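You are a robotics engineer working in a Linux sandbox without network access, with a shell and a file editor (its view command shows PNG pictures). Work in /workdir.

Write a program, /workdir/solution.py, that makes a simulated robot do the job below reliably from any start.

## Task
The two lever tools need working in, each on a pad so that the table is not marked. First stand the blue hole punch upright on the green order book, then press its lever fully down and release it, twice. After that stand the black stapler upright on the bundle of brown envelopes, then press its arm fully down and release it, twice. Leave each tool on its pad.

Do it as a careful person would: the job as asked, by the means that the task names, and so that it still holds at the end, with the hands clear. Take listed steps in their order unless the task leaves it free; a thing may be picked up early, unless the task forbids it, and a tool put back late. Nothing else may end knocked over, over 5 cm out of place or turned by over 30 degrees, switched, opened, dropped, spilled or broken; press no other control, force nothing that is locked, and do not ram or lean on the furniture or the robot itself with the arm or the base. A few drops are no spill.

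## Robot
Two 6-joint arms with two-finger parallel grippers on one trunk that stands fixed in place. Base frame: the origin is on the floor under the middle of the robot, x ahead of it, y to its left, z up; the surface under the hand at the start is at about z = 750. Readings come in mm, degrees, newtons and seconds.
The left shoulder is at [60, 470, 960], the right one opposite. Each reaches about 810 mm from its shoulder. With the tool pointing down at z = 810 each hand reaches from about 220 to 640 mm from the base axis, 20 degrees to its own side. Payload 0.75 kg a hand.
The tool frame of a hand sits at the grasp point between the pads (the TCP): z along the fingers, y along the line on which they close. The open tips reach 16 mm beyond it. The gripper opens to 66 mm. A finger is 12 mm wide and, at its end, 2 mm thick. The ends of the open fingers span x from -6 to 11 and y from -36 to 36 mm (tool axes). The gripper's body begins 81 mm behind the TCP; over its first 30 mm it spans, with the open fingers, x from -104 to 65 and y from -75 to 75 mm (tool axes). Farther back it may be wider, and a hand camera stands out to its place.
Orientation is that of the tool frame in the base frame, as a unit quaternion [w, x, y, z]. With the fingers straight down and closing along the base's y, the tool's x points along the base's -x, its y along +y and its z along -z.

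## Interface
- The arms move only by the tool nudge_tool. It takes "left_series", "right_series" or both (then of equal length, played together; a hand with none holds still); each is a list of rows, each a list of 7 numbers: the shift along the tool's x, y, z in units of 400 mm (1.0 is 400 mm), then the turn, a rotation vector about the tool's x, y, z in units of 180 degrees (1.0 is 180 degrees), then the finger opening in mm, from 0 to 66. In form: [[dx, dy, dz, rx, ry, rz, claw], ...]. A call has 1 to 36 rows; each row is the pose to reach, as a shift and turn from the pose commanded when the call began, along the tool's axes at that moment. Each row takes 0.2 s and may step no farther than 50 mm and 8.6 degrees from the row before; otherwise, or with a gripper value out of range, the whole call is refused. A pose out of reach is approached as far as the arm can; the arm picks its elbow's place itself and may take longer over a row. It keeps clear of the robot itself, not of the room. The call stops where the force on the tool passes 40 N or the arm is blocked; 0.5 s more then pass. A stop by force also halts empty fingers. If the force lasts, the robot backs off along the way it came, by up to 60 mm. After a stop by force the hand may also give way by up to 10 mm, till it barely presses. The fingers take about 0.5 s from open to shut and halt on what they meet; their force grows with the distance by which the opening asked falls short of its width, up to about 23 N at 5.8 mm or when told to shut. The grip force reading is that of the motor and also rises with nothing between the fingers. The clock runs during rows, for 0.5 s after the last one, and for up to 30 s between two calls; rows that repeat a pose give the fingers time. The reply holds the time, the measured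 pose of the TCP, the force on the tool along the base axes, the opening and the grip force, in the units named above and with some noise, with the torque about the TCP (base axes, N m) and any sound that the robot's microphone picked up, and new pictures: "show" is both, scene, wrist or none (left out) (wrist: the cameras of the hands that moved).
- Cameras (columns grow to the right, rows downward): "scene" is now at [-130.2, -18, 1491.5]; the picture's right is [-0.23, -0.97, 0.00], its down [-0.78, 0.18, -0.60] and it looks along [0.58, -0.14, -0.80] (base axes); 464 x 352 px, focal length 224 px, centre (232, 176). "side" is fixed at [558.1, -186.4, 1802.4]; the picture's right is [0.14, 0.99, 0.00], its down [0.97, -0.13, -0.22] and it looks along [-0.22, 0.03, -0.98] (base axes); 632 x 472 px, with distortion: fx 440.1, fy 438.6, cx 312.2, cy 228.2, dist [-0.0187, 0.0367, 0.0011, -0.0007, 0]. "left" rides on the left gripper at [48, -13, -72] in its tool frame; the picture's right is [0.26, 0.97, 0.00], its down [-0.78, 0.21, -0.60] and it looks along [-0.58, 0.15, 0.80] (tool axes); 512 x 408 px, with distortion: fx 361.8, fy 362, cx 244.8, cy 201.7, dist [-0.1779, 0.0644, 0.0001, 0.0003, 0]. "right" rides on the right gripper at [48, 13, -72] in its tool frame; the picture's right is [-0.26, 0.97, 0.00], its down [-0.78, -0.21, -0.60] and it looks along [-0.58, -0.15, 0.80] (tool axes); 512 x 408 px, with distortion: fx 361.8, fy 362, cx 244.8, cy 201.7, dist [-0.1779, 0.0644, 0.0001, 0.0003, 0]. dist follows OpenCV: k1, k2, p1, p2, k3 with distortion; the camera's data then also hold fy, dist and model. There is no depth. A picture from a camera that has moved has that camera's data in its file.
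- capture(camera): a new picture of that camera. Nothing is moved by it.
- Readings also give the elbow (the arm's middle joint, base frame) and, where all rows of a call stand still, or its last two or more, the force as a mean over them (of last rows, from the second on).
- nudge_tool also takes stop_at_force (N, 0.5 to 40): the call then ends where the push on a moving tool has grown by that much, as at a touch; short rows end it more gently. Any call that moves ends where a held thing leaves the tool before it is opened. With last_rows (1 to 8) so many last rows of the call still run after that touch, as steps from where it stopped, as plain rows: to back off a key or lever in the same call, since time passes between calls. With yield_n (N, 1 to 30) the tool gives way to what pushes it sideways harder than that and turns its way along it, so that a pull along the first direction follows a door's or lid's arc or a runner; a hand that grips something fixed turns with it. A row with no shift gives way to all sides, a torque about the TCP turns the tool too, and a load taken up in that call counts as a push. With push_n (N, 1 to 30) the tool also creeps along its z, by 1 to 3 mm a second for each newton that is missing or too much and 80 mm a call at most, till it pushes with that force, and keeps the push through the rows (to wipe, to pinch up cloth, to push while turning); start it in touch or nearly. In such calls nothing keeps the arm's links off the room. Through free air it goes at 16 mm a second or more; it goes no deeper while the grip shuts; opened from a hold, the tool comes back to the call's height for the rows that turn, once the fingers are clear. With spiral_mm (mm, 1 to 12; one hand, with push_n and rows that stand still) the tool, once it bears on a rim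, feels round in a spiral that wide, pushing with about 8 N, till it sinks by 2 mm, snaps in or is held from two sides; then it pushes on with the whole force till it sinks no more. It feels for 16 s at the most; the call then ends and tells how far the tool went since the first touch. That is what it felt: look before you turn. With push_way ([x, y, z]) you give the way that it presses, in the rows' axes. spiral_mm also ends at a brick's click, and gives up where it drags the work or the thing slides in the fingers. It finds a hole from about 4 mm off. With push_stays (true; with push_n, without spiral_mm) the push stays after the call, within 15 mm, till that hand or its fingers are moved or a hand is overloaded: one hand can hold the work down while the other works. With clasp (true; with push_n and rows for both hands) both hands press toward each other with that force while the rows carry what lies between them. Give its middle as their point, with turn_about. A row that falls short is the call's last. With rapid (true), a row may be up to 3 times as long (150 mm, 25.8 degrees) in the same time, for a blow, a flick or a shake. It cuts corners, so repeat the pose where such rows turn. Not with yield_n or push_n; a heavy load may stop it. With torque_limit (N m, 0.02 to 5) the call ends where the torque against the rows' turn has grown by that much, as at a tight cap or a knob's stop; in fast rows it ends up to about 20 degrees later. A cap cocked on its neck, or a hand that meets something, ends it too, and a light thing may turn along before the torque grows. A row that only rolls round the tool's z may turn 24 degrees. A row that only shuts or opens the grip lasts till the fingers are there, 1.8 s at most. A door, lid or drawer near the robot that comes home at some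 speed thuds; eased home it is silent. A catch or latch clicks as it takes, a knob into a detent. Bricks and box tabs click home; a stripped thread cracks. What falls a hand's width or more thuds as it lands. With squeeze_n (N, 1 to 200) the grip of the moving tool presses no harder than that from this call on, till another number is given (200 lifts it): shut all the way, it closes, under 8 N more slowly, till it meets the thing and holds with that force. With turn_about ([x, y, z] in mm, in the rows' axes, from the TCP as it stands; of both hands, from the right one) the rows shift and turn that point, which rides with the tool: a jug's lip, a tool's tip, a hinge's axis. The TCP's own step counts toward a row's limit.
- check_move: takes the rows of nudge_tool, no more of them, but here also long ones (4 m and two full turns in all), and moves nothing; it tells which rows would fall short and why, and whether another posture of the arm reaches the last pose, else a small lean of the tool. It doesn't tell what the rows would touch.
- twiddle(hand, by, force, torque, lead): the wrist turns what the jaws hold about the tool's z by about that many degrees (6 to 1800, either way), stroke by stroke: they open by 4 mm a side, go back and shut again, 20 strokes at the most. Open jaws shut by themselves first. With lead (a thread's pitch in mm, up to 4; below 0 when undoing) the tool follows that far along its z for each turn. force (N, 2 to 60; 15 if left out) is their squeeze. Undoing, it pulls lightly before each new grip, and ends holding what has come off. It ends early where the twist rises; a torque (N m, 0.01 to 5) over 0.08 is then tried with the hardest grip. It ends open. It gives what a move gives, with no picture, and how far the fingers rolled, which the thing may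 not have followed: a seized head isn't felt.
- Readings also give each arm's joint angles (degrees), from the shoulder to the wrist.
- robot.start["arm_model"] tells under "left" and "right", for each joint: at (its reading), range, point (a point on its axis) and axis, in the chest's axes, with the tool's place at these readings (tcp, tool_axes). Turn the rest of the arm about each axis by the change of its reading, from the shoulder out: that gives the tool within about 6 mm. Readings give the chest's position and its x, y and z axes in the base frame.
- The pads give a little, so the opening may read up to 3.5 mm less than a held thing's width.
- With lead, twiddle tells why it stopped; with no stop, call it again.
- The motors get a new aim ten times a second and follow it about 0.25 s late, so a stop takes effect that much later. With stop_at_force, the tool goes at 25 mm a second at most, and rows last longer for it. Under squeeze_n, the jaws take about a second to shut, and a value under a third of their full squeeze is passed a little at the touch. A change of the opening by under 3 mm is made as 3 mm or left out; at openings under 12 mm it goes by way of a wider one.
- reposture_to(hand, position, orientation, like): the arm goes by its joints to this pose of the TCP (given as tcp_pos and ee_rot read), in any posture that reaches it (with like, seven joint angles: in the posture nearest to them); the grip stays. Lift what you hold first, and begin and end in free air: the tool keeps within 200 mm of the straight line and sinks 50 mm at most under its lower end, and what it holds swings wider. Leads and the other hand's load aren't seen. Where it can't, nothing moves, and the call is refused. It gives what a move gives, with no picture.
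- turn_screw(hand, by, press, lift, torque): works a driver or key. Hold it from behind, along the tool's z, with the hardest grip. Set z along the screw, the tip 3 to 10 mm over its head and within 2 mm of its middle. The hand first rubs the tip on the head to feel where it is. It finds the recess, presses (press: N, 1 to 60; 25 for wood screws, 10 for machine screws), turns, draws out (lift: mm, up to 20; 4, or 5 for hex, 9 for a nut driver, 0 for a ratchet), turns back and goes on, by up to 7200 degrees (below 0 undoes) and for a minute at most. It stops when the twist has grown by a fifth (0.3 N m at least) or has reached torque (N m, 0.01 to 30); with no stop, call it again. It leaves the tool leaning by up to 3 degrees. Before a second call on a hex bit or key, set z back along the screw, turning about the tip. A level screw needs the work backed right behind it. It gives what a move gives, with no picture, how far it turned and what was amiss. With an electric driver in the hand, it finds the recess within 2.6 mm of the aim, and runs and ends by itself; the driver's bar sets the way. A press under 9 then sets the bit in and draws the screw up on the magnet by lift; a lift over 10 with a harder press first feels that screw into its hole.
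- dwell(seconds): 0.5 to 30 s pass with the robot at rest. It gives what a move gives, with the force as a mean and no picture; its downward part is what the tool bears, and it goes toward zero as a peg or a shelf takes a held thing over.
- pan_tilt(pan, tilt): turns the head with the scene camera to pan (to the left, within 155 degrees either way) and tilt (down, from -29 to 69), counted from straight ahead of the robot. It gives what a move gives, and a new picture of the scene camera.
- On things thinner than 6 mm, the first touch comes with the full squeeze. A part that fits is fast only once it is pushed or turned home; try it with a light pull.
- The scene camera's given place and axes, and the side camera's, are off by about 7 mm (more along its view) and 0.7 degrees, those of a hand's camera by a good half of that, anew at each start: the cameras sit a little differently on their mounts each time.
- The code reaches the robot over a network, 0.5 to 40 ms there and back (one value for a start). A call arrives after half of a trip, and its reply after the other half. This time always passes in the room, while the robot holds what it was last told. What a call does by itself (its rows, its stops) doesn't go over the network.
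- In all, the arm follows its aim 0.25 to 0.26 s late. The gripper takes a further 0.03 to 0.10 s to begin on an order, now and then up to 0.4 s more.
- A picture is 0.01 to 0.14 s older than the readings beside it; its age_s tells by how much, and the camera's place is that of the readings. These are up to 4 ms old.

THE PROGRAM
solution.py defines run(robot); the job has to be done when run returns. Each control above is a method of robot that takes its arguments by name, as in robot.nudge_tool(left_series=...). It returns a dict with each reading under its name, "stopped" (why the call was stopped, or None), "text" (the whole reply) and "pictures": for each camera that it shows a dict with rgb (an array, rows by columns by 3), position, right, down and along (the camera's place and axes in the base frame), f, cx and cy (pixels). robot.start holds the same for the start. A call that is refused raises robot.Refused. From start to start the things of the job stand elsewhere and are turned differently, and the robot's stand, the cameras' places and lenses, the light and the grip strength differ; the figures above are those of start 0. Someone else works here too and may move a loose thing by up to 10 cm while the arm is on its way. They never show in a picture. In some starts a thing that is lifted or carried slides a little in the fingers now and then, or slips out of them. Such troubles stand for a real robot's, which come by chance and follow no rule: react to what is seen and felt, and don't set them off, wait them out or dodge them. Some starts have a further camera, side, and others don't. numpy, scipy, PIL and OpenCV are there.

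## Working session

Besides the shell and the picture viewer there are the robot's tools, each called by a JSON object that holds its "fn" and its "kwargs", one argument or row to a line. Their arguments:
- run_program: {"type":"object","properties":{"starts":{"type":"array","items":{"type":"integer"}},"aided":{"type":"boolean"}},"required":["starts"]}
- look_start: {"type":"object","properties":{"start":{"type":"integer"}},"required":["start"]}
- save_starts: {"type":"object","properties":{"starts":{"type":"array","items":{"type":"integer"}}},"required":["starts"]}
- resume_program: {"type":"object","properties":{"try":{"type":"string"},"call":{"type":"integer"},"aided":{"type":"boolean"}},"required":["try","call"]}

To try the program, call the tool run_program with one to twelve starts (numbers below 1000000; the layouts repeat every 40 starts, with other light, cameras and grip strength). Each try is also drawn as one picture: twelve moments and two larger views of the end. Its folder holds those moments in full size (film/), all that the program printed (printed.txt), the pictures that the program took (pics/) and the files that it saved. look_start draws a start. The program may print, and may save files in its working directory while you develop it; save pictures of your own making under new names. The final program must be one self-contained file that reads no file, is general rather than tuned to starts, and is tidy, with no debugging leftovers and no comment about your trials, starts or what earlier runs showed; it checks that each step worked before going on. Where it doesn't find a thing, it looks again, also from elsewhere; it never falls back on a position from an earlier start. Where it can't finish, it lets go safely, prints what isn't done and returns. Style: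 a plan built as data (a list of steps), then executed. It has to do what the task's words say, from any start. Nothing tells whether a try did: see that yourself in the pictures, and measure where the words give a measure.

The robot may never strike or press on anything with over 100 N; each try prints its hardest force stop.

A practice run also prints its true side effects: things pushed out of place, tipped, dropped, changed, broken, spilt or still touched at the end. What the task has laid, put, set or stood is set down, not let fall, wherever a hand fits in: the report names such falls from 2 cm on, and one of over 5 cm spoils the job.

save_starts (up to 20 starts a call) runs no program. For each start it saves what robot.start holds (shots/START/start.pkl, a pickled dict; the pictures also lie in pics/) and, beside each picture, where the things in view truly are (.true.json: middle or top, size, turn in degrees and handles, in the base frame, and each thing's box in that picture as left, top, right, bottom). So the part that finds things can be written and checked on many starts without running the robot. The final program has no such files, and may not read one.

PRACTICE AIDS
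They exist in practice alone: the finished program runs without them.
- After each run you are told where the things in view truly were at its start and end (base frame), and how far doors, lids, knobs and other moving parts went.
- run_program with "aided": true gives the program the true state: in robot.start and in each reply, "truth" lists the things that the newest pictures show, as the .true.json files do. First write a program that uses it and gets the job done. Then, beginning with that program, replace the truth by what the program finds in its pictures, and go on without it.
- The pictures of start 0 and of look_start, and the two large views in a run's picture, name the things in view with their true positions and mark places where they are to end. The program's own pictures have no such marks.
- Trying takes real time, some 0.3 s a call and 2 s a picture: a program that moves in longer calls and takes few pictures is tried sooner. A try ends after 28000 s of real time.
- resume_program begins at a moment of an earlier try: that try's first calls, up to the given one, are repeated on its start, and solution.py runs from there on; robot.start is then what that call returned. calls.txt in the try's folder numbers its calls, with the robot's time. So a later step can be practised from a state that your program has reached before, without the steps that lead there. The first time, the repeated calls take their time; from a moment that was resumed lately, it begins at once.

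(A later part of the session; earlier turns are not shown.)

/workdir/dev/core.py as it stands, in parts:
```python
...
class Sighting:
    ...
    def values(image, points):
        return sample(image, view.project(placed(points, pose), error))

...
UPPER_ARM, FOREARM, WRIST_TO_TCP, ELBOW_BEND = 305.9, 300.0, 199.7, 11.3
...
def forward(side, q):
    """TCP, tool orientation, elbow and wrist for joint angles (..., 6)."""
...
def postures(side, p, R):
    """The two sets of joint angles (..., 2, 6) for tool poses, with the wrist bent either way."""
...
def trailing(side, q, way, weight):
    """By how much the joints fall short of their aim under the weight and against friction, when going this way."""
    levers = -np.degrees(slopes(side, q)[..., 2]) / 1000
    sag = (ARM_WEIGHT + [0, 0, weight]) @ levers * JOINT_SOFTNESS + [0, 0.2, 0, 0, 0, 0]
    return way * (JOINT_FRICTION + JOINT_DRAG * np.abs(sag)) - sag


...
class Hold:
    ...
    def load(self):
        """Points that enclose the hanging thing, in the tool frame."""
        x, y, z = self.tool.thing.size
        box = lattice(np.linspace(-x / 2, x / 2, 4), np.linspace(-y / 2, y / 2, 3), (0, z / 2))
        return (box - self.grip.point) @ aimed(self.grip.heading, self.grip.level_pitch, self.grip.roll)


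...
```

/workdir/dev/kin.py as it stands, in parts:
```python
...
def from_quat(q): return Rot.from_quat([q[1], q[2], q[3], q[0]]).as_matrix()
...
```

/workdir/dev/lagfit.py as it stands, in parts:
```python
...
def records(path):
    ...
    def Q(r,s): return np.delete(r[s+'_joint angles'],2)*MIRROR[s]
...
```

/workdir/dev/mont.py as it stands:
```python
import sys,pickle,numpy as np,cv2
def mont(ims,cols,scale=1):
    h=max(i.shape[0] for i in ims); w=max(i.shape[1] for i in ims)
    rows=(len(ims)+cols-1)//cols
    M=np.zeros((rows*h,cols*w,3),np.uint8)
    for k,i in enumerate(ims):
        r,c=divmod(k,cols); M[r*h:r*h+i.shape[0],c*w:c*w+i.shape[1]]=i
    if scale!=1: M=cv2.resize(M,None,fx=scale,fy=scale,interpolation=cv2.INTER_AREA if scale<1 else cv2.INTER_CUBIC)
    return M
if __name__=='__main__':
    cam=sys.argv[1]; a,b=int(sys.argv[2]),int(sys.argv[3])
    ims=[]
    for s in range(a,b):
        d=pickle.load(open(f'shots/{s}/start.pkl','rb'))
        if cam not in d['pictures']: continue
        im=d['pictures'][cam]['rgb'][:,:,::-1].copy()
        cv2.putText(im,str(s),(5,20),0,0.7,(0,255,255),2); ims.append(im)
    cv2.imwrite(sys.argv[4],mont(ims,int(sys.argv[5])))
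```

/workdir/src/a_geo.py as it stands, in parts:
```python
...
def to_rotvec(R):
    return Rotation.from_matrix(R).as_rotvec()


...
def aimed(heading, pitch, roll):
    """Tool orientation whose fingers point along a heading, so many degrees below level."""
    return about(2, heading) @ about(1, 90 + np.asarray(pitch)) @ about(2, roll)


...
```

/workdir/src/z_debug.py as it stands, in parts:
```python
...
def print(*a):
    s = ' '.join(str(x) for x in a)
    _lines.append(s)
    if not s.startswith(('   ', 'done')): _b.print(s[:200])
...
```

{"fn": "run_program", "kwargs": {
  "starts": [0,2,10,12,13,14,15,16],
  "aided": true
}}

```text
start 0: the program ran to its end; ended at 94 s after 73 calls; force stops 1, the hardest at 40 N; side effects: none; picture: runs/010_start0/film.png
truly, at the start (base frame, mm): hole punch middle [350.0, -402.0, 769.0], turned -7.0 degrees; order book middle [615.0, -286.0, 756.0], turned 92.0 degrees; hole punch lever middle [349.0, -412.0, 808.0], turned to -0.0 degrees (shut 0.0, open 16.0); stapler middle [307.0, -37.0, 766.0], turned -62.0 degrees; bundle of envelopes middle [558.0, 37.0, 757.0], turned -147.0 degrees; stapler arm middle [308.0, -38.0, 791.0], turned to -0.0 degrees (shut 0.0, open 9.0); wave pouch middle [622.0, -481.0, 759.0], its own corners [[505.0, -410.0, 762.0], [509.0, -556.0, 766.0], [552.0, -577.0, 762.0], [806.0, -468.0, 762.0]], 96% lying open
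truly, at the end (base frame, mm): hole punch middle [336.0, -338.0, 769.0], turned -3.0 degrees; order book middle [615.0, -286.0, 756.0], turned 92.0 degrees; hole punch lever middle [335.0, -349.0, 808.0], turned to -0.0 degrees (shut 0.0, open 16.0); stapler middle [534.0, 28.0, 780.0], turned -129.0 degrees; bundle of envelopes middle [558.0, 37.0, 757.0], turned -147.0 degrees; stapler arm middle [533.0, 27.0, 805.0], turned to -0.0 degrees (shut 0.0, open 9.0)
truly, parts that move: hole punch lever turns from 0 (shut) to 16 (open) degrees: -0 at the start, -0 to -0 on the way, -0 at the end; stapler arm turns from 0 (shut) to 9 (open) degrees: -0 at the start, -0 to 0.1 on the way, -0 at the end
setback stapler stopped in row 4 (right hand): the force on the tool passed its limit

start 2: the program ran to its end; ended at 139 s after 112 calls; force stops 0; side effects: none; picture: runs/010_start2/film.png
truly, at the start (base frame, mm): hole punch middle [421.0, -212.0, 769.0], turned -25.0 degrees; order book middle [647.0, -204.0, 756.0], turned 176.0 degrees; hole punch lever middle [417.0, -222.0, 808.0], turned to -0.0 degrees (shut 0.0, open 16.0); stapler middle [381.0, 222.0, 766.0], turned -72.0 degrees; bundle of envelopes middle [570.0, 44.0, 757.0], turned 75.0 degrees; stapler arm middle [381.0, 221.0, 791.0], turned to -0.0 degrees (shut 0.0, open 9.0)
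truly, at the end (base frame, mm): hole punch middle [661.0, -210.0, 782.0], turned -95.0 degrees; order book middle [647.0, -204.0, 756.0], turned 176.0 degrees; hole punch lever middle [651.0, -209.0, 821.0], turned to -0.0 degrees (shut 0.0, open 16.0); stapler middle [576.0, 40.0, 780.0], turned -83.0 degrees; bundle of envelopes middle [570.0, 44.0, 757.0], turned 75.0 degrees; stapler arm middle [576.0, 39.0, 805.0], turned to -0.0 degrees (shut 0.0, open 9.0)
truly, parts that move: hole punch lever turns from 0 (shut) to 16 (open) degrees: -0 at the start, -0 to 1.1 on the way, -0 at the end; stapler arm turns from 0 (shut) to 9 (open) degrees: -0 at the start, -0 to 0.5 on the way, -0 at the end

start 10: the program ran to its end; ended at 105 s after 78 calls; force stops 1, the hardest at 40 N; side effects: none; picture: runs/010_start10/film.png
truly, at the start (base frame, mm): hole punch middle [275.0, -412.0, 769.0], turned 65.0 degrees; order book middle [568.0, -251.0, 756.0], turned 77.0 degrees; hole punch lever middle [284.0, -416.0, 808.0], turned to -0.0 degrees (shut 0.0, open 16.0); stapler middle [396.0, 170.0, 766.0], turned -17.0 degrees; bundle of envelopes middle [582.0, 16.0, 757.0], turned 80.0 degrees; stapler arm middle [397.0, 170.0, 791.0], turned to -0.0 degrees (shut 0.0, open 9.0); wave pouch middle [622.0, -481.0, 759.0], its own corners [[505.0, -410.0, 762.0], [509.0, -556.0, 766.0], [552.0, -577.0, 762.0], [806.0, -468.0, 762.0]], 96% lying open
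truly, at the end (base frame, mm): hole punch middle [580.0, -257.0, 782.0], turned -18.0 degrees; order book middle [568.0, -251.0, 756.0], turned 77.0 degrees; hole punch lever middle [577.0, -267.0, 821.0], turned to -0.0 degrees (shut 0.0, open 16.0); stapler middle [568.0, 36.0, 780.0], turned -75.0 degrees; bundle of envelopes middle [582.0, 16.0, 757.0], turned 80.0 degrees; stapler arm middle [569.0, 34.0, 805.0], turned to -0.0 degrees (shut 0.0, open 9.0)
truly, parts that move: hole punch lever turns from 0 (shut) to 16 (open) degrees: -0 at the start, -0 to 0.8 on the way, -0 at the end; stapler arm turns from 0 (shut) to 9 (open) degrees: -0 at the start, -0 to -0 on the way, -0 at the end
setback stapler stopped in row 4 (left hand): the force on the tool passed its limit a

start 12: the program ran to its end; ended at 99 s after 80 calls; force stops 1, the hardest at 40 N; side effects: none; picture: runs/010_start12/film.png
truly, at the start (base frame, mm): hole punch middle [283.0, -181.0, 769.0], turned 168.0 degrees; order book middle [569.0, -56.0, 756.0], turned -7.0 degrees; hole punch lever middle [285.0, -171.0, 808.0], turned to -0.0 degrees (shut 0.0, open 16.0); stapler middle [339.0, 171.0, 766.0], turned 103.0 degrees; bundle of envelopes middle [624.0, 189.0, 757.0], turned 170.0 degrees; stapler arm middle [339.0, 172.0, 791.0], turned to -0.0 degrees (shut 0.0, open 9.0)
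truly, at the end (base frame, mm): hole punch middle [553.0, -4.0, 782.0], turned -177.0 degrees; order book middle [569.0, -56.0, 756.0], turned -7.0 degrees; hole punch lever middle [552.0, 7.0, 821.0], turned to -0.0 degrees (shut 0.0, open 16.0); stapler middle [622.0, 179.0, 780.0], turned 165.0 degrees; bundle of envelopes middle [624.0, 189.0, 757.0], turned 170.0 degrees; stapler arm middle [621.0, 179.0, 805.0], turned to -0.0 degrees (shut 0.0, open 9.0)
truly, parts that move: hole punch lever turns from 0 (shut) to 16 (open) degrees: -0 at the start, -0 to -0 on the way, -0 at the end; stapler arm turns from 0 (shut) to 9 (open) degrees: -0 at the start, -0 to 0.9 on the way, -0 at the end
setback hole punch stopped in row 5 (left hand): the force on the tool passed its limit a

start 13: the program ran to its end; ended at 84 s after 64 calls; force stops 1, the hardest at 47 N; side effects: none; picture: runs/010_start13/film.png
truly, at the start (base frame, mm): hole punch middle [289.0, -214.0, 769.0], turned -83.0 degrees; order book middle [554.0, -146.0, 756.0], turned 96.0 degrees; hole punch lever middle [279.0, -215.0, 808.0], turned to -0.0 degrees (shut 0.0, open 16.0); stapler middle [317.0, 283.0, 766.0], turned -89.0 degrees; bundle of envelopes middle [490.0, 133.0, 757.0], turned 18.0 degrees; stapler arm middle [317.0, 282.0, 791.0], turned to -0.0 degrees (shut 0.0, open 9.0)
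truly, at the end (base frame, mm): hole punch middle [573.0, -146.0, 782.0], turned -84.0 degrees; order book middle [555.0, -146.0, 756.0], turned 96.0 degrees; hole punch lever middle [563.0, -147.0, 821.0], turned to -0.0 degrees (shut 0.0, open 16.0); stapler middle [361.0, 271.0, 766.0], turned -66.0 degrees; bundle of envelopes middle [490.0, 133.0, 757.0], turned 18.0 degrees; stapler arm middle [361.0, 269.0, 791.0], turned to -0.0 degrees (shut 0.0, open 9.0)
truly, parts that move: hole punch lever turns from 0 (shut) to 16 (open) degrees: -0 at the start, -0 to 0.9 on the way, -0 at the end; stapler arm turns from 0 (shut) to 9 (open) degrees: -0 at the start, -0 to 8.9 on the way, -0 at the end
setback stapler stopped in row 7 (left hand): the force on the tool passed its limit a

start 14: the program ran to its end; ended at 122 s after 100 calls; force stops 0; side effects: none; picture: runs/010_start14/film.png
truly, at the start (base frame, mm): hole punch middle [292.0, -263.0, 769.0], turned -93.0 degrees; order book middle [483.0, -171.0, 756.0], turned 177.0 degrees; hole punch lever middle [282.0, -262.0, 808.0], turned to -0.0 degrees (shut 0.0, open 16.0); stapler middle [324.0, 316.0, 766.0], turned 87.0 degrees; bundle of envelopes middle [501.0, 104.0, 757.0], turned 67.0 degrees; stapler arm middle [324.0, 317.0, 791.0], turned to -0.0 degrees (shut 0.0, open 9.0)
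truly, at the end (base frame, mm): hole punch middle [498.0, -180.0, 782.0], turned -95.0 degrees; order book middle [483.0, -171.0, 756.0], turned 177.0 degrees; hole punch lever middle [488.0, -180.0, 821.0], turned to -0.0 degrees (shut 0.0, open 16.0); stapler middle [496.0, 93.0, 780.0], turned 68.0 degrees; bundle of envelopes middle [502.0, 103.0, 757.0], turned 67.0 degrees; stapler arm middle [497.0, 95.0, 805.0], turned to -0.0 degrees (shut 0.0, open 9.0)
truly, parts that move: hole punch lever turns from 0 (shut) to 16 (open) degrees: -0 at the start, -0 to 1.3 on the way, -0 at the end; stapler arm turns from 0 (shut) to 9 (open) degrees: -0 at the start, -0 to 4.3 on the way, -0 at the end

start 15: the program ran to its end; ended at 129 s after 100 calls; force stops 0; side effects: none; picture: runs/010_start15/film.png
truly, at the start (base frame, mm): hole punch middle [349.0, -215.0, 769.0], turned 26.0 degrees; order book middle [610.0, -171.0, 756.0], turned -7.0 degrees; hole punch lever middle [354.0, -224.0, 808.0], turned to -0.0 degrees (shut 0.0, open 16.0); stapler middle [259.0, 155.0, 766.0], turned -83.0 degrees; bundle of envelopes middle [449.0, 131.0, 757.0], turned -5.0 degrees; stapler arm middle [259.0, 154.0, 791.0], turned to -0.0 degrees (shut 0.0, open 9.0)
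truly, at the end (base frame, mm): hole punch middle [626.0, -179.0, 782.0], turned -102.0 degrees; order book middle [610.0, -171.0, 756.0], turned -7.0 degrees; hole punch lever middle [616.0, -177.0, 821.0], turned to -0.0 degrees (shut 0.0, open 16.0); stapler middle [445.0, 134.0, 780.0], turned -2.0 degrees; bundle of envelopes middle [449.0, 130.0, 757.0], turned -5.0 degrees; stapler arm middle [447.0, 134.0, 805.0], turned to -0.0 degrees (shut 0.0, open 9.0)
truly, parts that move: hole punch lever turns from 0 (shut) to 16 (open) degrees: -0 at the start, -0 to 1.5 on the way, -0 at the end; stapler arm turns from 0 (shut) to 9 (open) degrees: -0 at the start, -0 to 2.4 on the way, -0 at the end

start 16: the program ran to its end; ended at 126 s after 99 calls; force stops 0; side effects: none; picture: runs/010_start16/film.png
truly, at the start (base frame, mm): hole punch middle [359.0, -330.0, 769.0], turned 179.0 degrees; order book middle [508.0, -79.0, 756.0], turned 89.0 degrees; hole punch lever middle [359.0, -320.0, 808.0], turned to -0.0 degrees (shut 0.0, open 16.0); stapler middle [338.0, 96.0, 766.0], turned 158.0 degrees; bundle of envelopes middle [646.0, 101.0, 757.0], turned -12.0 degrees; stapler arm middle [337.0, 97.0, 791.0], turned to -0.0 degrees (shut 0.0, open 9.0)
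truly, at the end (base frame, mm): hole punch middle [518.0, -87.0, 782.0], turned -91.0 degrees; order book middle [508.0, -79.0, 756.0], turned 89.0 degrees; hole punch lever middle [508.0, -87.0, 821.0], turned to -0.0 degrees (shut 0.0, open 16.0); stapler middle [653.0, 99.0, 780.0], turned 162.0 degrees; bundle of envelopes middle [646.0, 101.0, 757.0], turned -12.0 degrees; stapler arm middle [652.0, 100.0, 805.0], turned to -0.0 degrees (shut 0.0, open 9.0)
truly, parts that move: hole punch lever turns from 0 (shut) to 16 (open) degrees: -0 at the start, -0 to 0.9 on the way, -0 at the end; stapler arm turns from 0 (shut) to 9 (open) degrees: -0 at the start, -0 to 0.5 on the way, -0 at the end
```

```bash
cd /workdir/dev; cat > inhand.py <<'EOF'
import sys,pickle
from core import *
np.set_printoptions(suppress=True,precision=0,linewidth=200)
def dump(path):
    L=pickle.load(open(path,'rb')); last=None; out=[]
    for i,(n,kw,r) in enumerate(L):
        if isinstance(r,str): continue
        if 'clock' in r: last=r
        if r['stopped']: print('  STOP',i,r['stopped'][:60],r['left_force'],r['right_force'])
        if n=='capture' and kw['camera']!='scene':
            s=kw['camera']; w=last[s+'_gripper_width']
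            if w>45: continue
            nm='stapler' if w>31 else 'hole punch'
            t=[t for t in r['truth'] if t['name']==nm]
            if not t: print('  ',i,'not in view',w); continue
            t=t[0]; p=np.array(last[s+'_tcp_pos']); ww,*v=last[s+'_ee_rot']; R=Rotation.from_quat([*v,ww]).as_matrix()
            print('  ',i,last['clock'],nm[:4],'w',w,'z',t['centre'][2],'tilt',t.get('tilt'),'in hand',R.T@(t['centre']-p),'F',last[s+'_force'])
for s in sys.argv[2:]:
    print('start',s); dump(f'../runs/{sys.argv[1]}_start{s}/log.pkl')
EOF
python inhand.py 010 0 2 10 13 | cut -c1-100; grep -h -E "^   (leg|lifted|at|pre)" ../runs/010_start{2,15,16}/debug.txt | awk '{$1=$1};1' | tr '\n' ';' | cut -c1-2500
```

```text
start 0
   17 30.4 stap w 33.1 z 766.0 tilt 0 in hand [20.  2. 19.] F [-7.5, -8.0, 5.5]
   19 32.4 stap w 33.1 z 819.0 tilt 1 in hand [19.  1. 19.] F [0.3, 1.4, -12.5]
   21 34.4 stap w 33.1 z 822.0 tilt 1 in hand [19.  2. 19.] F [-11.4, -11.8, 3.4]
   23 36.5 stap w 32.8 z 824.0 tilt 3 in hand [18.  2. 17.] F [-12.6, -11.6, 3.5]
   25 38.7 stap w 32.8 z 825.0 tilt 3 in hand [18.  3. 16.] F [-18.4, -19.0, 2.2]
  STOP 26 stopped in row 4 (right hand): the force on the tool passed  [2.5, 0.4, 0.1] [-13.0, -10.6
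   27 40.1 stap w 32.8 z 795.0 tilt 3 in hand [17.  3. 17.] F [-13.0, -10.6, -0.1]
   40 57.1 hole w 0.0 z 769.0 tilt 0 in hand [ 20. -17. 111.] F [3.3, -4.4, 2.6]
   42 58.7 hole w 0.0 z 769.0 tilt 0 in hand [ 21. -59. 120.] F [9.7, -4.9, -12.3]
   44 60.9 hole w 0.0 z 769.0 tilt 0 in hand [ 97. -82.  37.] F [8.0, -4.7, -12.5]
   46 63.2 hole w 0.0 z 769.0 tilt 0 in hand [  92. -117.  -98.] F [-9.5, -1.5, 7.9]
   48 65.6 hole w 0.0 z 769.0 tilt 0 in hand [ -43. -145. -216.] F [-9.4, -6.9, 6.8]
   50 67.8 hole w 0.0 z 769.0 tilt 0 in hand [  69. -127. -136.] F [9.7, 3.7, -10.9]
   52 69.9 hole w 0.0 z 769.0 tilt 0 in hand [107. -96.  -2.] F [-3.8, 2.7, -7.2]
   54 72.3 hole w 0.0 z 769.0 tilt 0 in hand [ 20. -57. 118.] F [-6.6, 5.9, 6.5]
   56 74.5 hole w 0.0 z 769.0 tilt 0 in hand [ 96. -82.  35.] F [8.5, -4.5, -11.9]
   58 76.7 hole w 0.0 z 769.0 tilt 0 in hand [  93. -118.  -99.] F [-8.1, -2.5, 6.0]
   60 79.1 hole w 0.0 z 769.0 tilt 0 in hand [ -43. -145. -218.] F [-11.0, -6.6, 5.7]
start 2
   28 46.6 stap w 32.2 z 769.0 tilt 9 in hand [24.  7.  8.] F [-7.2, 1.5, 3.9]
   30 48.6 stap w 32.2 z 827.0 tilt 10 in hand [23.  8.  8.] F [-0.1, -0.6, -13.3]
   32 50.5 stap w 32.2 z 826.0 tilt 10 in hand [22.  8.  8.] F [-11.7, 5.7, 2.5]
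   34 52.7 stap w 32.2 z 827.0 tilt 10 in hand [21.  8.  8.] F [-14.7, 7.3, 1.2]
   36 54.9 stap w 32.2 z 829.0 tilt 10 in hand [19.  8.  7.] F [-25.0, 14.0, 1.9]
   38 56.8 stap w 32.2 z 830.0 tilt 9 in hand [19.  8.  8.] F [18.3, -9.1, -10.5]
   40 59.0 stap w 32.2 z 829.0 tilt 9 in hand [21.  8.  8.] F [14.4, -7.1, -10.7]
   42 61.2 stap w 32.2 z 827.0 tilt 9 in hand [23.  7.  8.] F [11.2, -6.1, -9.6]
   44 63.1 stap w 32.2 z 826.0 tilt 10 in hand [22.  8.  9.] F [-11.3, 6.8, 2.2]
   46 65.3 stap w 32.2 z 828.0 tilt 10 in hand [20.  8.  7.] F [-13.5, 6.6, 2.2]
   48 67.5 stap w 32.2 z 829.0 tilt 10 in hand [18.  7.  7.] F [-24.5, 13.9, 1.6]
   78 103.7 hole w 9.1 z 770.0 tilt 1 in hand [  7. -34.  51.] F [-6.3, -2.1, 5.2]
   80 105.2 hole w 9.1 z 810.0 tilt 1 in hand [  7. -34.  51.] F [8.1, 0.7, -17.7]
   82 107.2 hole w 9.1 z 808.0 tilt 1 in hand [  6. -34.  51.] F [-9.2, -4.5, 4.0]
   84 109.2 hole w 9.1 z 806.0 tilt 0 in hand [  4. -35.  52.] F [-7.6, -6.1, 2.7]
   86 111.3 hole w 9.1 z 803.0 tilt 0 in hand [  3. -36.  54.] F [-10.6, -10.0, 4.2]
   88 113.3 hole w 9.1 z 807.0 tilt 0 in hand [  4. -35.  52.] F [11.2, 7.7, -16.1]
   90 115.3 hole w 9.1 z 809.0 tilt 0 in hand [  5. -35.  51.] F [9.0, 4.9, -17.4]
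   92 117.4 hole w 9.1 z 810.0 tilt 1 in hand [  7. -34.  51.] F [7.8, 3.6, -15.8]
   94 119.4 hole w 9.1 z 807.0 tilt 1 in hand [  6. -34.  51.] F [-7.3, -4.3, 2.9]
   96 121.4 hole w 9.1 z 805.0 tilt 0 in hand [  4. -35.  53.] F [-9.8, -6.5, 3.8]
   98 123.5 hole w 9.1 z 802.0 tilt 0 in hand [  2. -37.  54.] F [-10.3, -9.0, 4.2]
start 10
   18 36.1 stap w 32.9 z 769.0 tilt 10 in hand [25.  5.  5.] F [-7.1, 8.9, 9.4]
   20 38.1 stap w 32.9 z 823.0 tilt 10 in hand [26.  3.  6.] F [6.6, -10.0, -13.5]
   22 40.1 stap w 32.9 z 824.0 tilt 10 in hand [25.  4.  4.] F [-11.7, 8.5, 3.0]
   24 42.0 stap w 32.7 z 827.0 tilt 10 in hand [25.  5.  2.] F [-13.1, 8.6, 3.9]
   26 44.4 stap w 32.7 z 829.0 tilt 11 in hand [21.  4. -1.] F [-25.7, 13.7, 3.8]
  STOP 27 stopped in row 4 (left hand): the force on the tool passed i [-18.3, 10.7, 4.5] [-1.3, 0.0
   28 45.7 stap w 32.7 z 808.0 tilt 11 in hand [20.  5.  1.] F [-18.3, 10.7, 4.5]
   44 66.5 hole w 10.0 z 772.0 tilt 3 in hand [14. 29. 57.] F [6.8, -3.3, 0.4]
   46 68.5 hole w 8.9 z 820.0 tilt 9 in hand [13. 34. 54.] F [-3.3, 1.4, -14.0]
   48 70.7 hole w 8.9 z 817.0 tilt 5 in hand [15. 33. 54.] F [5.9, -2.4, 1.5]
   50 72.9 hole w 8.9 z 811.0 tilt 2 in hand [17. 32. 54.] F [5.5, -2.7, -2.3]
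   52 75.3 hole w 8.9 z 809.0 tilt 1 in hand [21. 33. 57.] F [-13.3, -3.6, 3.5]
   54 77.5 hole w 8.9 z 817.0 tilt 1 in hand [18. 31. 55.] F [-4.9, 2.5, -10.4]
   56 79.6 hole w 8.9 z 818.0 tilt 4 in hand [16. 32. 54.] F [-1.4, 2.0, -12.5]
   58 82.0 hole w 8.9 z 820.0 tilt 9 in hand [13. 35. 55.] F [13.0, -2.5, -13.8]
   60 84.2 hole w 8.9 z 818.0 tilt 5 in hand [15. 33. 54.] F [5.4, -3.1, 0.9]
   62 86.3 hole w 8.9 z 812.0 tilt 2 in hand [17. 32. 55.] F [4.6, -1.9, -0.6]
   64 88.7 hole w 8.9 z 809.0 tilt 1 in hand [22. 33. 58.] F [-13.4, -3.7, 4.6]
start 13
  STOP 13 stopped in row 7 (left hand): the force on the tool passed i [1.5, -0.5, 3.2] [-1.7, 0.4, 
   30 43.5 stap w 31.7 z 766.0 tilt 0 in hand [477. 105. 116.] F [-6.6, -4.0, 10.1]
   32 45.8 hole w 9.4 z 822.0 tilt 49 in hand [ -1. -34.  63.] F [2.2, 0.2, -13.6]
   34 48.2 hole w 9.4 z 815.0 tilt 32 in hand [  0. -36.  63.] F [-6.1, -8.4, 1.4]
   36 50.8 hole w 9.4 z 807.0 tilt 16 in hand [  1. -38.  63.] F [-6.7, -8.4, 2.6]
   38 53.3 hole w 9.4 z 797.0 tilt 1 in hand [  2. -40.  62.] F [-8.5, -7.4, 4.8]
   40 55.7 hole w 9.4 z 805.0 tilt 12 in hand [  1. -39.  63.] F [7.5, 9.7, -15.5]
   42 58.2 hole w 9.4 z 815.0 tilt 28 in hand [  0. -37.  63.] F [6.5, 10.8, -10.8]
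   44 60.8 hole w 9.4 z 824.0 tilt 50 in hand [ -1. -34.  62.] F [0.5, 1.2, -14.3]
   46 63.3 hole w 9.4 z 815.0 tilt 32 in hand [  0. -37.  62.] F [-5.7, -7.8, 0.9]
   48 65.9 hole w 9.4 z 807.0 tilt 16 in hand [  1. -39.  63.] F [-6.7, -8.4, 3.6]
   50 68.4 hole w 9.4 z 798.0 tilt 1 in hand [  2. -39.  62.] F [-7.9, -9.1, 3.9]
pre [-4.8 0.8 -1.2];at [-0.7 -0.7 -0.6];lifted 32.2 [-2.8 -0.9 0.7];leg 32.2 [-0.7 -0.1 -0.8];leg 32.2 [-0.7 0.4 -1. ];leg 32.2 [-0.8 1.1 -1.2];leg 32.2 [-0.7 0.8 0.9];leg 32.2 [-0.1 0.7 1.8];leg 32.2 [-0.8 -0.9 0.6];leg 32.2 [-0.9 -0.1 -0.6];leg 32.2 [-1.7 0. -1. ];leg 32.2 [-0.3 0.5 -1.2];pre [-1. 0.1 -0.1];at [ 0.4 -0.1 0.4];lifted 9.1 [-2.2 0.8 0.9];leg 9.1 [ 0.3 -0.5 -0.4];leg 9.1 [-0.2 -0.4 -0.4];leg 9.1 [-0.1 -1.2 -1.3];leg 9.1 [-0.6 -0.6 0.8];leg 9.1 [-0.5 0.1 1.7];leg 9.1 [-1.9 -0.7 0.9];leg 9.1 [ 0.2 -0.3 -1.3];leg 9.1 [-0.1 -0.2 -1.2];leg 9.1 [ 0.4 -1. -1.9];pre [0.2 1.3 0.8];at [-1.4 1.8 0.2];lifted 32.1 [-0.9 0.3 1.6];leg 32.1 [-0.5 1.2 -0.3];leg 32.1 [ 0.5 0.6 -0.3];leg 32.1 [-1.3 1.6 -1.5];leg 32.1 [0.1 1.7 1.6];leg 32.1 [-0.7 1.5 1.5];leg 32.1 [-0.3 2.3 1.3];leg 32.1 [ 0.9 2.1 -1.2];leg 32.1 [-0.8 0.9 -0.7];leg 32.1 [ 1.6 1. -0.4];pre [1. 0.1 3. ];at [-0.8 -0.1 -0.3];lifted 9.2 [-2.6 -0.1 2.2];leg 9.2 [-0.5 0.2 1.6];leg 9.2 [-0.7 0.6 -2.6];leg 9.2 [ 0.2 -1.8 -0.7];leg 9.2 [-0.5 0.1 0.6];leg 9.2 [-1.9 0.3 -0.7];leg 9.2 [-1.1 -2.1 -0.7];leg 9.0 [-0.9 -0.9 0.9];leg 9.2 [-0.5 1.6 -1.6];leg 9.2 [-0.9 -1.8 -1.8];pre [-1. -0.6 0.6];at [-0.9 0.9 0.8];lifted 33.1 [0.5 2. 1. ];leg 33.1 [-0.6 1.2 -1.4];leg 33.1 [-0.3 0.8 -0.9];leg 33.1 [-0.8 0.3 -0.7];leg 33.1 [-0.5 0.3 0.5];leg 33.1 [-0.2 0.2 1. ];leg 33.1 [0.1 1.1 1.2];leg 33.1 [-0. 0.4 -1.6];leg 33.1 [-1.6 -0. -1.2];leg 33.1 [-1.6 0.4 -2.4];pre [-0.7 -0.6 1.2];at [-1.6 -1.1 1.2];lifted 9.1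 [-0.8 -1.4 -0.1];leg 9.1 [-0.3 0.2 0.5];leg 9.1 [-1.1 -2.3 -4. ];leg 9.1 [-0.2 -0.9 -0.7];leg 9.1 [-0.3 -1.1 -0.5];leg 9.1 [-1. 0.1 0.4];leg 9.1 [-1.2 0.6 1.3];leg 9.1 [-1.7 0. 0.2];leg 9.1 [-0.3 -0.8 -2.5];leg 9.1 [-0.9 -1. -0.1];
```

```bash
cd /workdir/dev; python inhand.py 010 12 14 15 16 | cut -c1-75 | awk '/start|STOP/{print;next} {k=$3" "$5" "$9; if(k!=p)print; p=k}'; grep -E "PIC|look|plan|pre |at |closed|!!" ../runs/010_start0/debug.txt | sed -n '22,32p' | cut -c1-130;  grep -E "PIC|look|plan|pre |at |closed|!!" ../runs/010_start13/debug.txt | sed -n '1,9p' | cut -c1-130
cat > force.py <<'EOF'
from lagfit import *
from scipy.optimize import least_squares
import glob
def jac(side,q):
    p,R,_,_=forward(side,q); p2,R2,_,_=forward(side,q+0.01*np.eye(6))
    return np.c_[(p2-p)/1000,to_rotvec(R2@R.T)]/math.radians(0.01)
X=[];Y=[];Q=[]
for f in glob.glob('../runs/010_*/log.pkl')+glob.glob('../runs/008_*/log.pkl'):
    for r in records(f):
        if r['stop']: print(f[8:20],r['i'],r['q'].round(),r['F'],r['q0'].round()); continue
        if abs(r['q'][4])<25: continue
        Ji=np.linalg.inv(jac(r['side'],r['q']))[:3]
        e=r['q']-r['qc'][-1]; sag=-trailing(r['side'],r['q'],np.zeros(6),0)
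        X.append(np.c_[Ji*e,Ji*sag]); Y.append(r['F']); Q.append(r['q'])
X=np.array(X);Y=np.array(Y);Q=np.array(Q)
c=np.linalg.lstsq(X.reshape(-1,12),Y.ravel(),rcond=None)[0]; print(c.reshape(2,6),(Y-X@c).std(0),Y.std(0))
for lo in range(30,150,10):
    m=(Q[:,2]>=lo)&(Q[:,2]<lo+10)
    if m.any(): print(lo,m.sum(),np.linalg.norm(Y[m],axis=1).max().round())
EOF
python force.py
```

```text
start 12
   16 26.9 stap w 32.3 z 766.0 tilt 1 in hand [14. -0. 23.] F [-6.6, 5.6, 4
   20 31.0 stap w 32.3 z 825.0 tilt 2 in hand [ 8. -1. 23.] F [-10.3, 7.0, 
   22 33.2 stap w 32.3 z 826.0 tilt 3 in hand [ 7. -4. 22.] F [-10.9, 4.9, 
   24 35.5 stap w 32.3 z 826.0 tilt 4 in hand [ 9. -7. 22.] F [-18.9, 11.1,
   28 39.9 stap w 32.3 z 828.0 tilt 3 in hand [ 8. -2. 22.] F [13.1, -8.0, 
   30 42.3 stap w 32.3 z 824.0 tilt 2 in hand [10. -0. 23.] F [9.9, -8.0, -
   34 46.6 stap w 32.3 z 825.0 tilt 4 in hand [ 7. -5. 22.] F [-10.6, 5.7, 
   36 48.9 stap w 32.7 z 824.0 tilt 5 in hand [ 8. -7. 21.] F [-19.3, 10.4,
   64 80.6 hole w 10.9 z 771.0 tilt 2 in hand [10. 43. 40.] F [0.4, -2.7, 3
   66 82.7 hole w 8.9 z 811.0 tilt 12 in hand [ 8. 48. 35.] F [5.6, -14.0, 
   68 85.3 hole w 8.9 z 805.0 tilt 8 in hand [ 7. 47. 36.] F [-10.5, 13.2, 
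   70 87.6 hole w 8.9 z 803.0 tilt 5 in hand [ 7. 45. 36.] F [-12.3, 11.9, 
   72 89.9 hole w 8.9 z 800.0 tilt 4 in hand [ 5. 43. 36.] F [-21.8, 12.1, 
  STOP 73 stopped in row 5 (left hand): the force on the tool passed i [-19
   74 91.4 hole w 8.9 z 786.0 tilt 3 in hand [ 5. 43. 36.] F [-19.3, 12.4, 
start 14
   16 26.3 stap w 31.6 z 768.0 tilt 6 in hand [ 5. -2. 23.] F [4.5, -1.9, 6
   65 80.7 stap w 34.0 z 780.0 tilt 0 in hand [354. 161. 126.] F [-6.6, -6.
   67 83.0 hole w 9.2 z 827.0 tilt 51 in hand [-16. -49.  50.] F [1.3, 1.3,
   69 85.4 hole w 9.2 z 821.0 tilt 32 in hand [-21. -42.  51.] F [-4.6, -7.
   71 87.9 hole w 9.2 z 815.0 tilt 15 in hand [-24. -36.  52.] F [-4.7, -9.
   73 90.5 hole w 9.2 z 809.0 tilt 3 in hand [-26. -33.  52.] F [-6.7, -8.3
   75 92.8 hole w 9.2 z 813.0 tilt 11 in hand [-24. -35.  51.] F [6.5, 10.7
   77 95.3 hole w 9.2 z 821.0 tilt 28 in hand [-22. -41.  51.] F [5.4, 11.9
   79 97.9 hole w 9.2 z 826.0 tilt 52 in hand [-17. -50.  50.] F [1.0, 1.5,
   81 100.2 hole w 8.9 z 821.0 tilt 33 in hand [-22. -42.  51.] F [-2.7, -1
   83 102.8 hole w 9.2 z 816.0 tilt 15 in hand [-24. -36.  52.] F [-5.3, -8
   85 105.3 hole w 9.2 z 807.0 tilt 3 in hand [-26. -33.  52.] F [-6.7, -7.
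start 15
   15 27.5 stap w 32.1 z 767.0 tilt 4 in hand [-1. -1. 25.] F [-1.6, 1.3, 3
   21 33.8 stap w 32.1 z 823.0 tilt 3 in hand [ 2. -1. 26.] F [-11.5, 11.1,
   25 38.3 stap w 32.1 z 825.0 tilt 4 in hand [ 2. -2. 26.] F [14.2, -13.3,
   33 47.2 stap w 32.1 z 823.0 tilt 3 in hand [ 1. -1. 25.] F [-11.7, 11.2,
   66 85.4 hole w 9.2 z 774.0 tilt 5 in hand [-9. 24. 50.] F [4.6, -1.0, 2.
   68 87.1 hole w 9.2 z 825.0 tilt 6 in hand [-10.  25.  50.] F [12.9, 2.8,
   70 89.8 hole w 9.2 z 822.0 tilt 3 in hand [-7. 26. 47.] F [12.2, 0.3, -1
   72 92.9 hole w 9.2 z 812.0 tilt 1 in hand [ 3. 30. 46.] F [-7.7, -5.6, 2
   78 101.6 hole w 9.2 z 817.0 tilt 3 in hand [-3. 27. 51.] F [-10.6, 0.1, 
   80 104.6 hole w 9.2 z 820.0 tilt 6 in hand [-9. 25. 56.] F [-12.6, -1.3,
   82 107.4 hole w 9.0 z 820.0 tilt 3 in hand [-5. 26. 51.] F [13.2, 1.3, -
   84 110.3 hole w 9.2 z 812.0 tilt 1 in hand [ 5. 30. 51.] F [-10.0, -7.3,
start 16
   16 29.8 stap w 33.1 z 767.0 tilt 2 in hand [16.  0. 21.] F [-4.4, 8.8, 5
   24 39.3 stap w 33.1 z 855.0 tilt 3 in hand [10.  0. 22.] F [-27.7, 19.0,
   30 46.5 stap w 33.1 z 853.0 tilt 2 in hand [15. -1. 23.] F [8.8, -14.6, 
   36 53.5 stap w 33.1 z 853.0 tilt 3 in hand [10.  1. 23.] F [-27.5, 18.8,
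   64 86.1 hole w 9.6 z 773.0 tilt 5 in hand [ 1. 28. 52.] F [7.4, 9.8, -1.
   66 87.8 hole w 9.1 z 818.0 tilt 8 in hand [ 1. 30. 51.] F [8.4, 10.0, -1
   68 90.2 hole w 9.1 z 814.0 tilt 6 in hand [ 5. 31. 55.] F [-8.8, -12.4, 
   70 92.6 hole w 9.1 z 806.0 tilt 4 in hand [ 9. 31. 58.] F [7.8, 15.5, -1
   72 95.0 hole w 9.1 z 807.0 tilt 2 in hand [15. 32. 58.] F [5.5, 14.6, -1
   74 97.4 hole w 9.1 z 809.0 tilt 4 in hand [10. 32. 58.] F [-6.2, -15.5, 
   76 99.8 hole w 9.1 z 813.0 tilt 6 in hand [ 5. 31. 55.] F [-0.4, -0.5, -
   78 102.2 hole w 9.1 z 819.0 tilt 9 in hand [ 1. 30. 50.] F [11.1, 14.2, 
   80 104.6 hole w 9.1 z 813.0 tilt 6 in hand [ 4. 31. 55.] F [-7.7, -13.4,
   82 107.0 hole w 9.1 z 807.0 tilt 4 in hand [ 9. 32. 58.] F [8.0, 15.2, -
   84 109.4 hole w 9.1 z 808.0 tilt 2 in hand [15. 31. 58.] F [3.8, 10.7, -
   at [-0.6 -0.8  1. ]
   closed 0.0 [-1.2  0.3 -0.4]
   PIC call 40  ['right'] hole 337,-337,769 -2 t0 | orde 615,-286,756 92 t0 | stap 534,28,780 -129 t0 | bund 558,37,757 -147 t0
   PIC call 42  ['right'] hole 337,-337,769 -2 t0 | orde 615,-286,756 92 t0 | stap 534,28,780 -129 t0 | bund 558,37,757 -147 t0
   PIC call 44  ['right'] hole 337,-337,769 -2 t0 | orde 615,-286,756 92 t0 | stap 534,28,780 -129 t0 | bund 558,37,757 -147 t0
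   PIC call 46  ['right'] hole 337,-337,769 -2 t0 | orde 615,-286,756 92 t0 | stap 534,28,780 -129 t0 | bund 558,37,757 -147 t0
   PIC call 48  ['right'] hole 337,-337,769 -2 t0 | orde 615,-286,756 92 t0 | stap 534,28,780 -129 t0 | bund 558,37,757 -147 t0
   PIC call 50  ['right'] hole 337,-337,769 -2 t0 | orde 615,-286,756 92 t0 | stap 534,28,780 -129 t0 | bund 558,37,757 -147 t0
   PIC call 52  ['right'] hole 336,-338,769 -3 t0 | orde 615,-286,756 92 t0 | stap 534,28,780 -129 t0 | bund 558,37,757 -147 t0
   PIC call 54  ['right'] hole 336,-338,769 -3 t0 | orde 615,-286,756 92 t0 | stap 534,28,780 -129 t0 | bund 558,37,757 -147 t0
   PIC call 56  ['right'] hole 336,-338,769 -3 t0 | orde 615,-286,756 92 t0 | stap 534,28,780 -129 t0 | bund 558,37,757 -147 t0
   PIC call 5 7.9 ['scene'] hole 289,-214,769 -83 t0 | orde 554,-146,756 96 t0 | stap 317,283,766 -89 t0 | bund 490,133,757 18 t0
   PIC call 9  ['left'] hole 289,-214,769 -83 t0 | orde 554,-146,756 96 t0 | stap 317,283,766 -89 t0 | bund 490,133,757 18 t0
   look stapler [320. 281. -95. 750.] 0.71 [0.6, 0.19, 0.19] 0.87
   plan left 0 90 0 [489. 128. 198. 764.] 0.4 [-36.  16. 126.  -0.  37.  58.]
   pre [1.  1.  1.1]
   PIC call 12  ['left'] hole 289,-214,769 -83 t0 | orde 554,-146,756 96 t0 | stap 317,283,766 -89 t0 | bund 490,133,757 18 t0
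   !! call 13 nudge_tool 23.7 ['heard: thud'] stopped in row 7 (left hand): the force on the tool passed its limit at 47 N (the re
   PIC call 14  ['left'] hole 289,-214,769 -83 t0 | orde 554,-146,756 96 t0 | stap 361,271,766 -66 t0 | bund 490,133,757 18 t0
   PIC call 15  ['scene'] hole 289,-214,769 -83 t0 | orde 554,-146,756 96 t0 | stap 361,271,766 -66 t0 | bund 490,133,757 18 t0
010_start13/ 13 [-36.  13. 126.   0.  39.  57.] [1.5, -0.5, 3.2] [-36.   7. 123.   0.  50.  58.]
010_start10/ 27 [-31.  56.  65. 104. -37. -82.] [-18.3, 10.7, 4.5] [-31.  59.  54. 110. -42. -88.]
010_start12/ 73 [ -34.   62.   59. -102.   43.   34.] [-19.3, 12.4, 5.7] [ -33.   64.   55. -100.   44.   31.]
010_start0/l 26 [ 44.  53.  65.  25.  16. -30.] [-13.0, -10.6, -0.1] [ 45.  54.  58.   8.  18. -10.]
008_start10/ 17 [ -2.  18. 113.  16.  95. -72.] [1.3, 0.9, -0.1] [ -2.  26. 115.  16.  85. -75.]
[[ 0.23  1.85  2.84 -0.35 -0.5  -0.12]
 [ 0.   -1.94 -4.31 -1.24 -0.61  0.  ]] [5.56 3.69 3.58] [10.53  7.24  7.02]
40 34 34.0
50 371 33.0
60 635 37.0
70 184 27.0
80 136 25.0
90 126 25.0
100 161 22.0
110 123 21.0
120 78 20.0
130 79 20.0
140 229 15.0
```

```bash
cd /workdir/dev; grep -E "PIC|look|plan|pre |at |closed|!!" ../runs/010_start0/debug.txt | sed -n '15,23p' | cut -c1-110; grep -E "PIC|look|plan|pre |at |closed|!!" ../runs/008_start2/debug.txt | sed -n '1,6p' | cut -c1-110;  python - <<'EOF'
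import pickle,numpy as np,cv2
from mont import mont
ims=[]
for s,idx in ((13,(9,12,14)),(0,(13,17,25)),(2,(28,78,86)),(10,(41,18,44))):
    L=pickle.load(open(f'../runs/010_start{s}/log.pkl','rb'))
    for i in idx:
        while L[i][0]!='capture': i+=1
        im=list(L[i][2]['pictures'].values())[0]['rgb'][...,::-1].copy(); cv2.putText(im,f'{s}/{i}',(5,25),0,0.8,(0,255,255),2); ims.append(im)
cv2.imwrite('m1.png',mont(ims,4,0.75))
EOF
```

```text
   PIC call 27  ['right'] hole 350,-402,769 -7 t0 | orde 615,-286,756 92 t0 | stap 533,28,795 -129 t3 | bund 5
   PIC call 28  ['scene'] hole 350,-402,769 -7 t0 | orde 615,-286,756 92 t0 | stap 533,28,795 -129 t3 | bund 5
   PIC call 34  ['right'] hole 350,-402,769 -7 t0 | orde 615,-286,756 92 t0 | stap 534,28,780 -129 t0 | bund 5
   look hole punch [ 351. -408.   -6.  750.] 0.8 [0.33, 0.3, 0.25] 0.86
   plan right 90 17 90 [ 611. -284.  273.  763.] 0.9 [ -31.   37.  127. -118.  -80.  105.]
   pre [-0.1  0.2  1. ]
   PIC call 37  ['right'] hole 350,-402,769 -7 t0 | orde 615,-286,756 92 t0 | stap 534,28,780 -129 t0 | bund 5
   at [-0.6 -0.8  1. ]
   closed 0.0 [-1.2  0.3 -0.4]
   PIC call 5 7.9 ['scene'] hole 421,-212,769 -25 t0 | orde 647,-204,756 176 t0 | stap 381,222,766 -72 t0 | bu
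   PIC call 10  ['right'] hole 421,-212,769 -25 t0 | orde 647,-204,756 176 t0 | stap 381,222,766 -72 t0 | bund
   look hole punch [ 425. -221.  -24.  750.] 0.54 [0.39, 0.26, 0.18] 0.89
   plan right 90 24 90 [ 650. -212.  266.  763.] 0.6 [ 11.  30. 134. -63. -57. 105.]
   at grip [-0.2 -0.5  0.6] [-4.  -1.6 -1.9]
   closed 10.6
```

View /workdir/dev/m1.png

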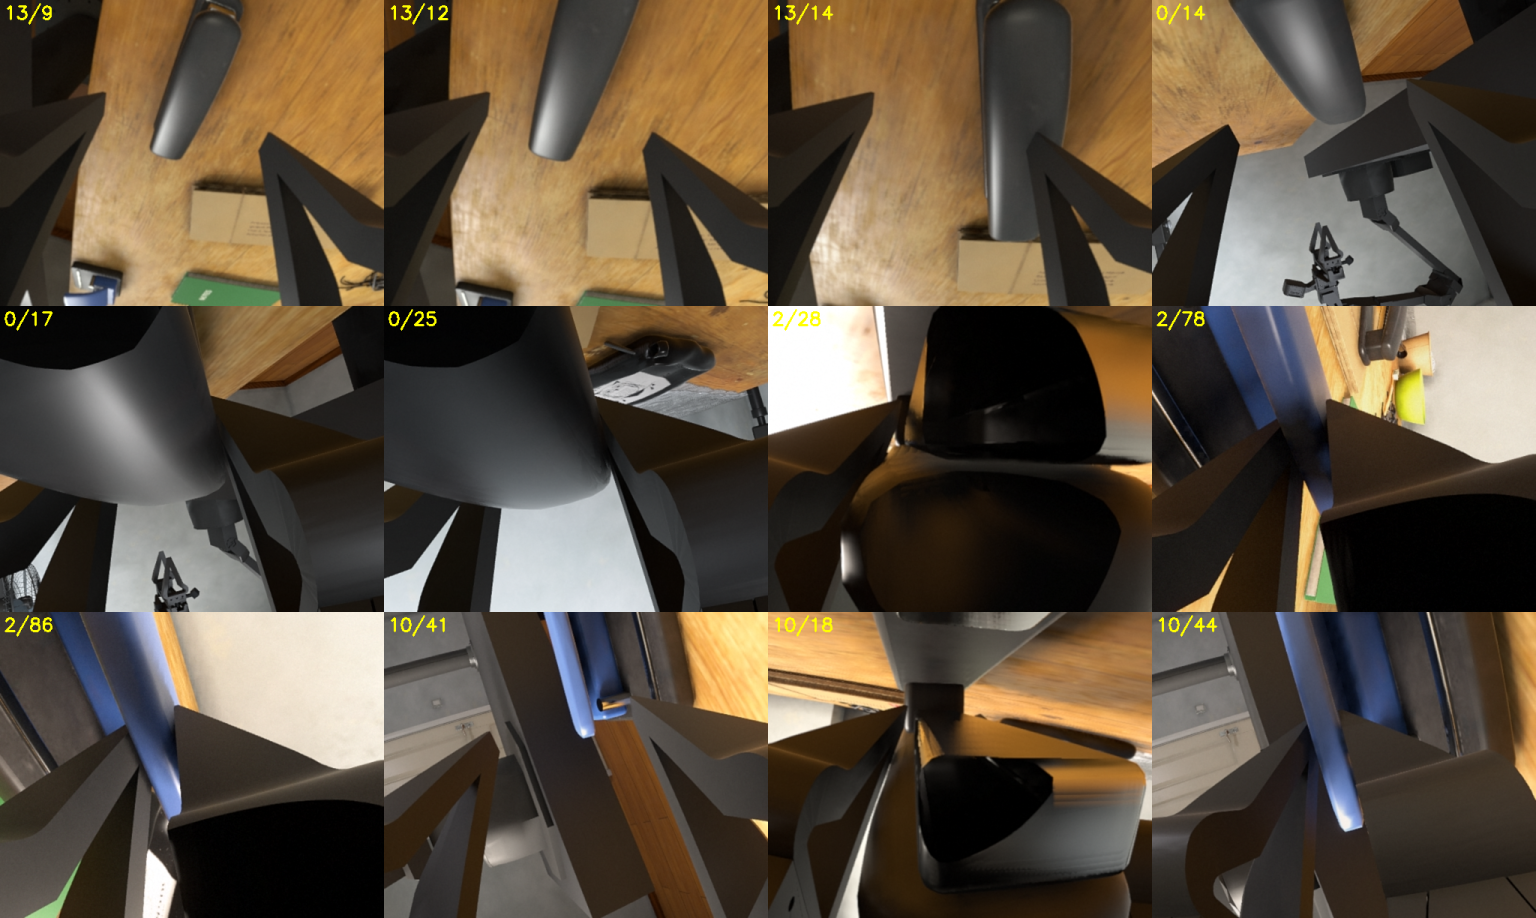

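```bash
cd /workdir/dev; cat > force2.py <<'EOF'
from lagfit import *
from scipy.optimize import least_squares
import glob
def jac(side,q):
    p,R,_,_=forward(side,q); p2,R2,_,_=forward(side,q+0.01*np.eye(6))
    return np.c_[(p2-p)/1000,to_rotvec(R2@R.T)]/math.radians(0.01)
J=[];E=[];S=[];Y=[];Q=[]
for f in glob.glob('../runs/010_*/log.pkl')+glob.glob('../runs/008_*/log.pkl')[:4]:
    for r in records(f):
        if r['stop'] or abs(r['q'][4])<20: continue
        J.append(jac(r['side'],r['q'])); E.append(r['q']-r['qc'][-1]); S.append(-trailing(r['side'],r['q'],np.zeros(6),0)); Y.append(r['F']); Q.append(r['q'])
J,E,S,Y,Q=map(np.array,(J,E,S,Y,Q))
def model(x,E=E,S=S,J=J):
    tau=x[:6]*(E-x[6:12]*S); Jw=J*np.r_[1,1,1,[x[13]]*3]
    return np.linalg.solve(np.swapaxes(Jw,1,2)@Jw+x[12]**2*np.eye(6),(np.swapaxes(Jw,1,2)@tau[...,None]))[:,:3,0]
x=least_squares(lambda x:(model(x)-Y).ravel(),np.r_[3,3,3,1,1,1,1,1,1,1,1,1,.03,1],loss='soft_l1').x
print(x,(model(x)-Y).std(0),np.median(np.abs(model(x)-Y),0))
for z in (800,850):
  for pitch in (40,70):
    for rw in (400,480,510,530,545,560):
        R=aimed(0,pitch,0); p=np.array([60+rw+WRIST_TO_TCP*math.cos(math.radians(pitch)),-470,z]); q=postures('right',p,R)[0]
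        o=[]
        for w in (0,0.61):
          for way in ((1,-1),(-1,1),(-1,-1),(1,1),(-1,0)):
            e=-trailing('right',q,np.r_[0,way,0,0,0],w); o.append(np.linalg.norm(model(x,e[None],-trailing('right',q,np.zeros(6),0)[None],jac('right',q)[None])))
        if z==800: print(pitch,rw,q[2].round(),np.array(o).round())
EOF
python force2.py
```

```text
[    1.2      2.88     5.23    -0.03     1.92    -0.64 -2350.57     0.76     0.64     3.01     0.62    10.09     0.09     0.25] [5.27 3.76 2.47] [2.58 2.11 1.48]
40 400 108.0 [15. 18.  9.  6. 11. 16. 21. 11.  6. 14.]
40 480 86.0 [17. 20.  9.  6. 12. 18. 23. 11.  5. 15.]
40 510 76.0 [18. 21.  8.  6. 12. 19. 24. 11.  5. 15.]
40 530 69.0 [19. 21.  8.  5. 12. 19. 24. 11.  5. 15.]
40 545 63.0 [19. 22.  8.  5. 12. 20. 25. 11.  5. 15.]
40 560 56.0 [19. 22.  8.  5. 13. 20. 25. 11.  5. 16.]
70 400 108.0 [14. 17.  9.  6. 11. 15. 19. 11.  5. 13.]
70 480 86.0 [16. 18.  9.  6. 11. 16. 20. 11.  5. 14.]
70 510 76.0 [16. 18.  9.  5. 11. 17. 21. 11.  5. 14.]
70 530 69.0 [17. 19.  9.  5. 11. 17. 21. 11.  5. 14.]
70 545 63.0 [17. 19.  9.  5. 11. 18. 22. 11.  5. 14.]
70 560 56.0 [17. 19.  8.  5. 11. 18. 22. 11.  4. 14.]
```

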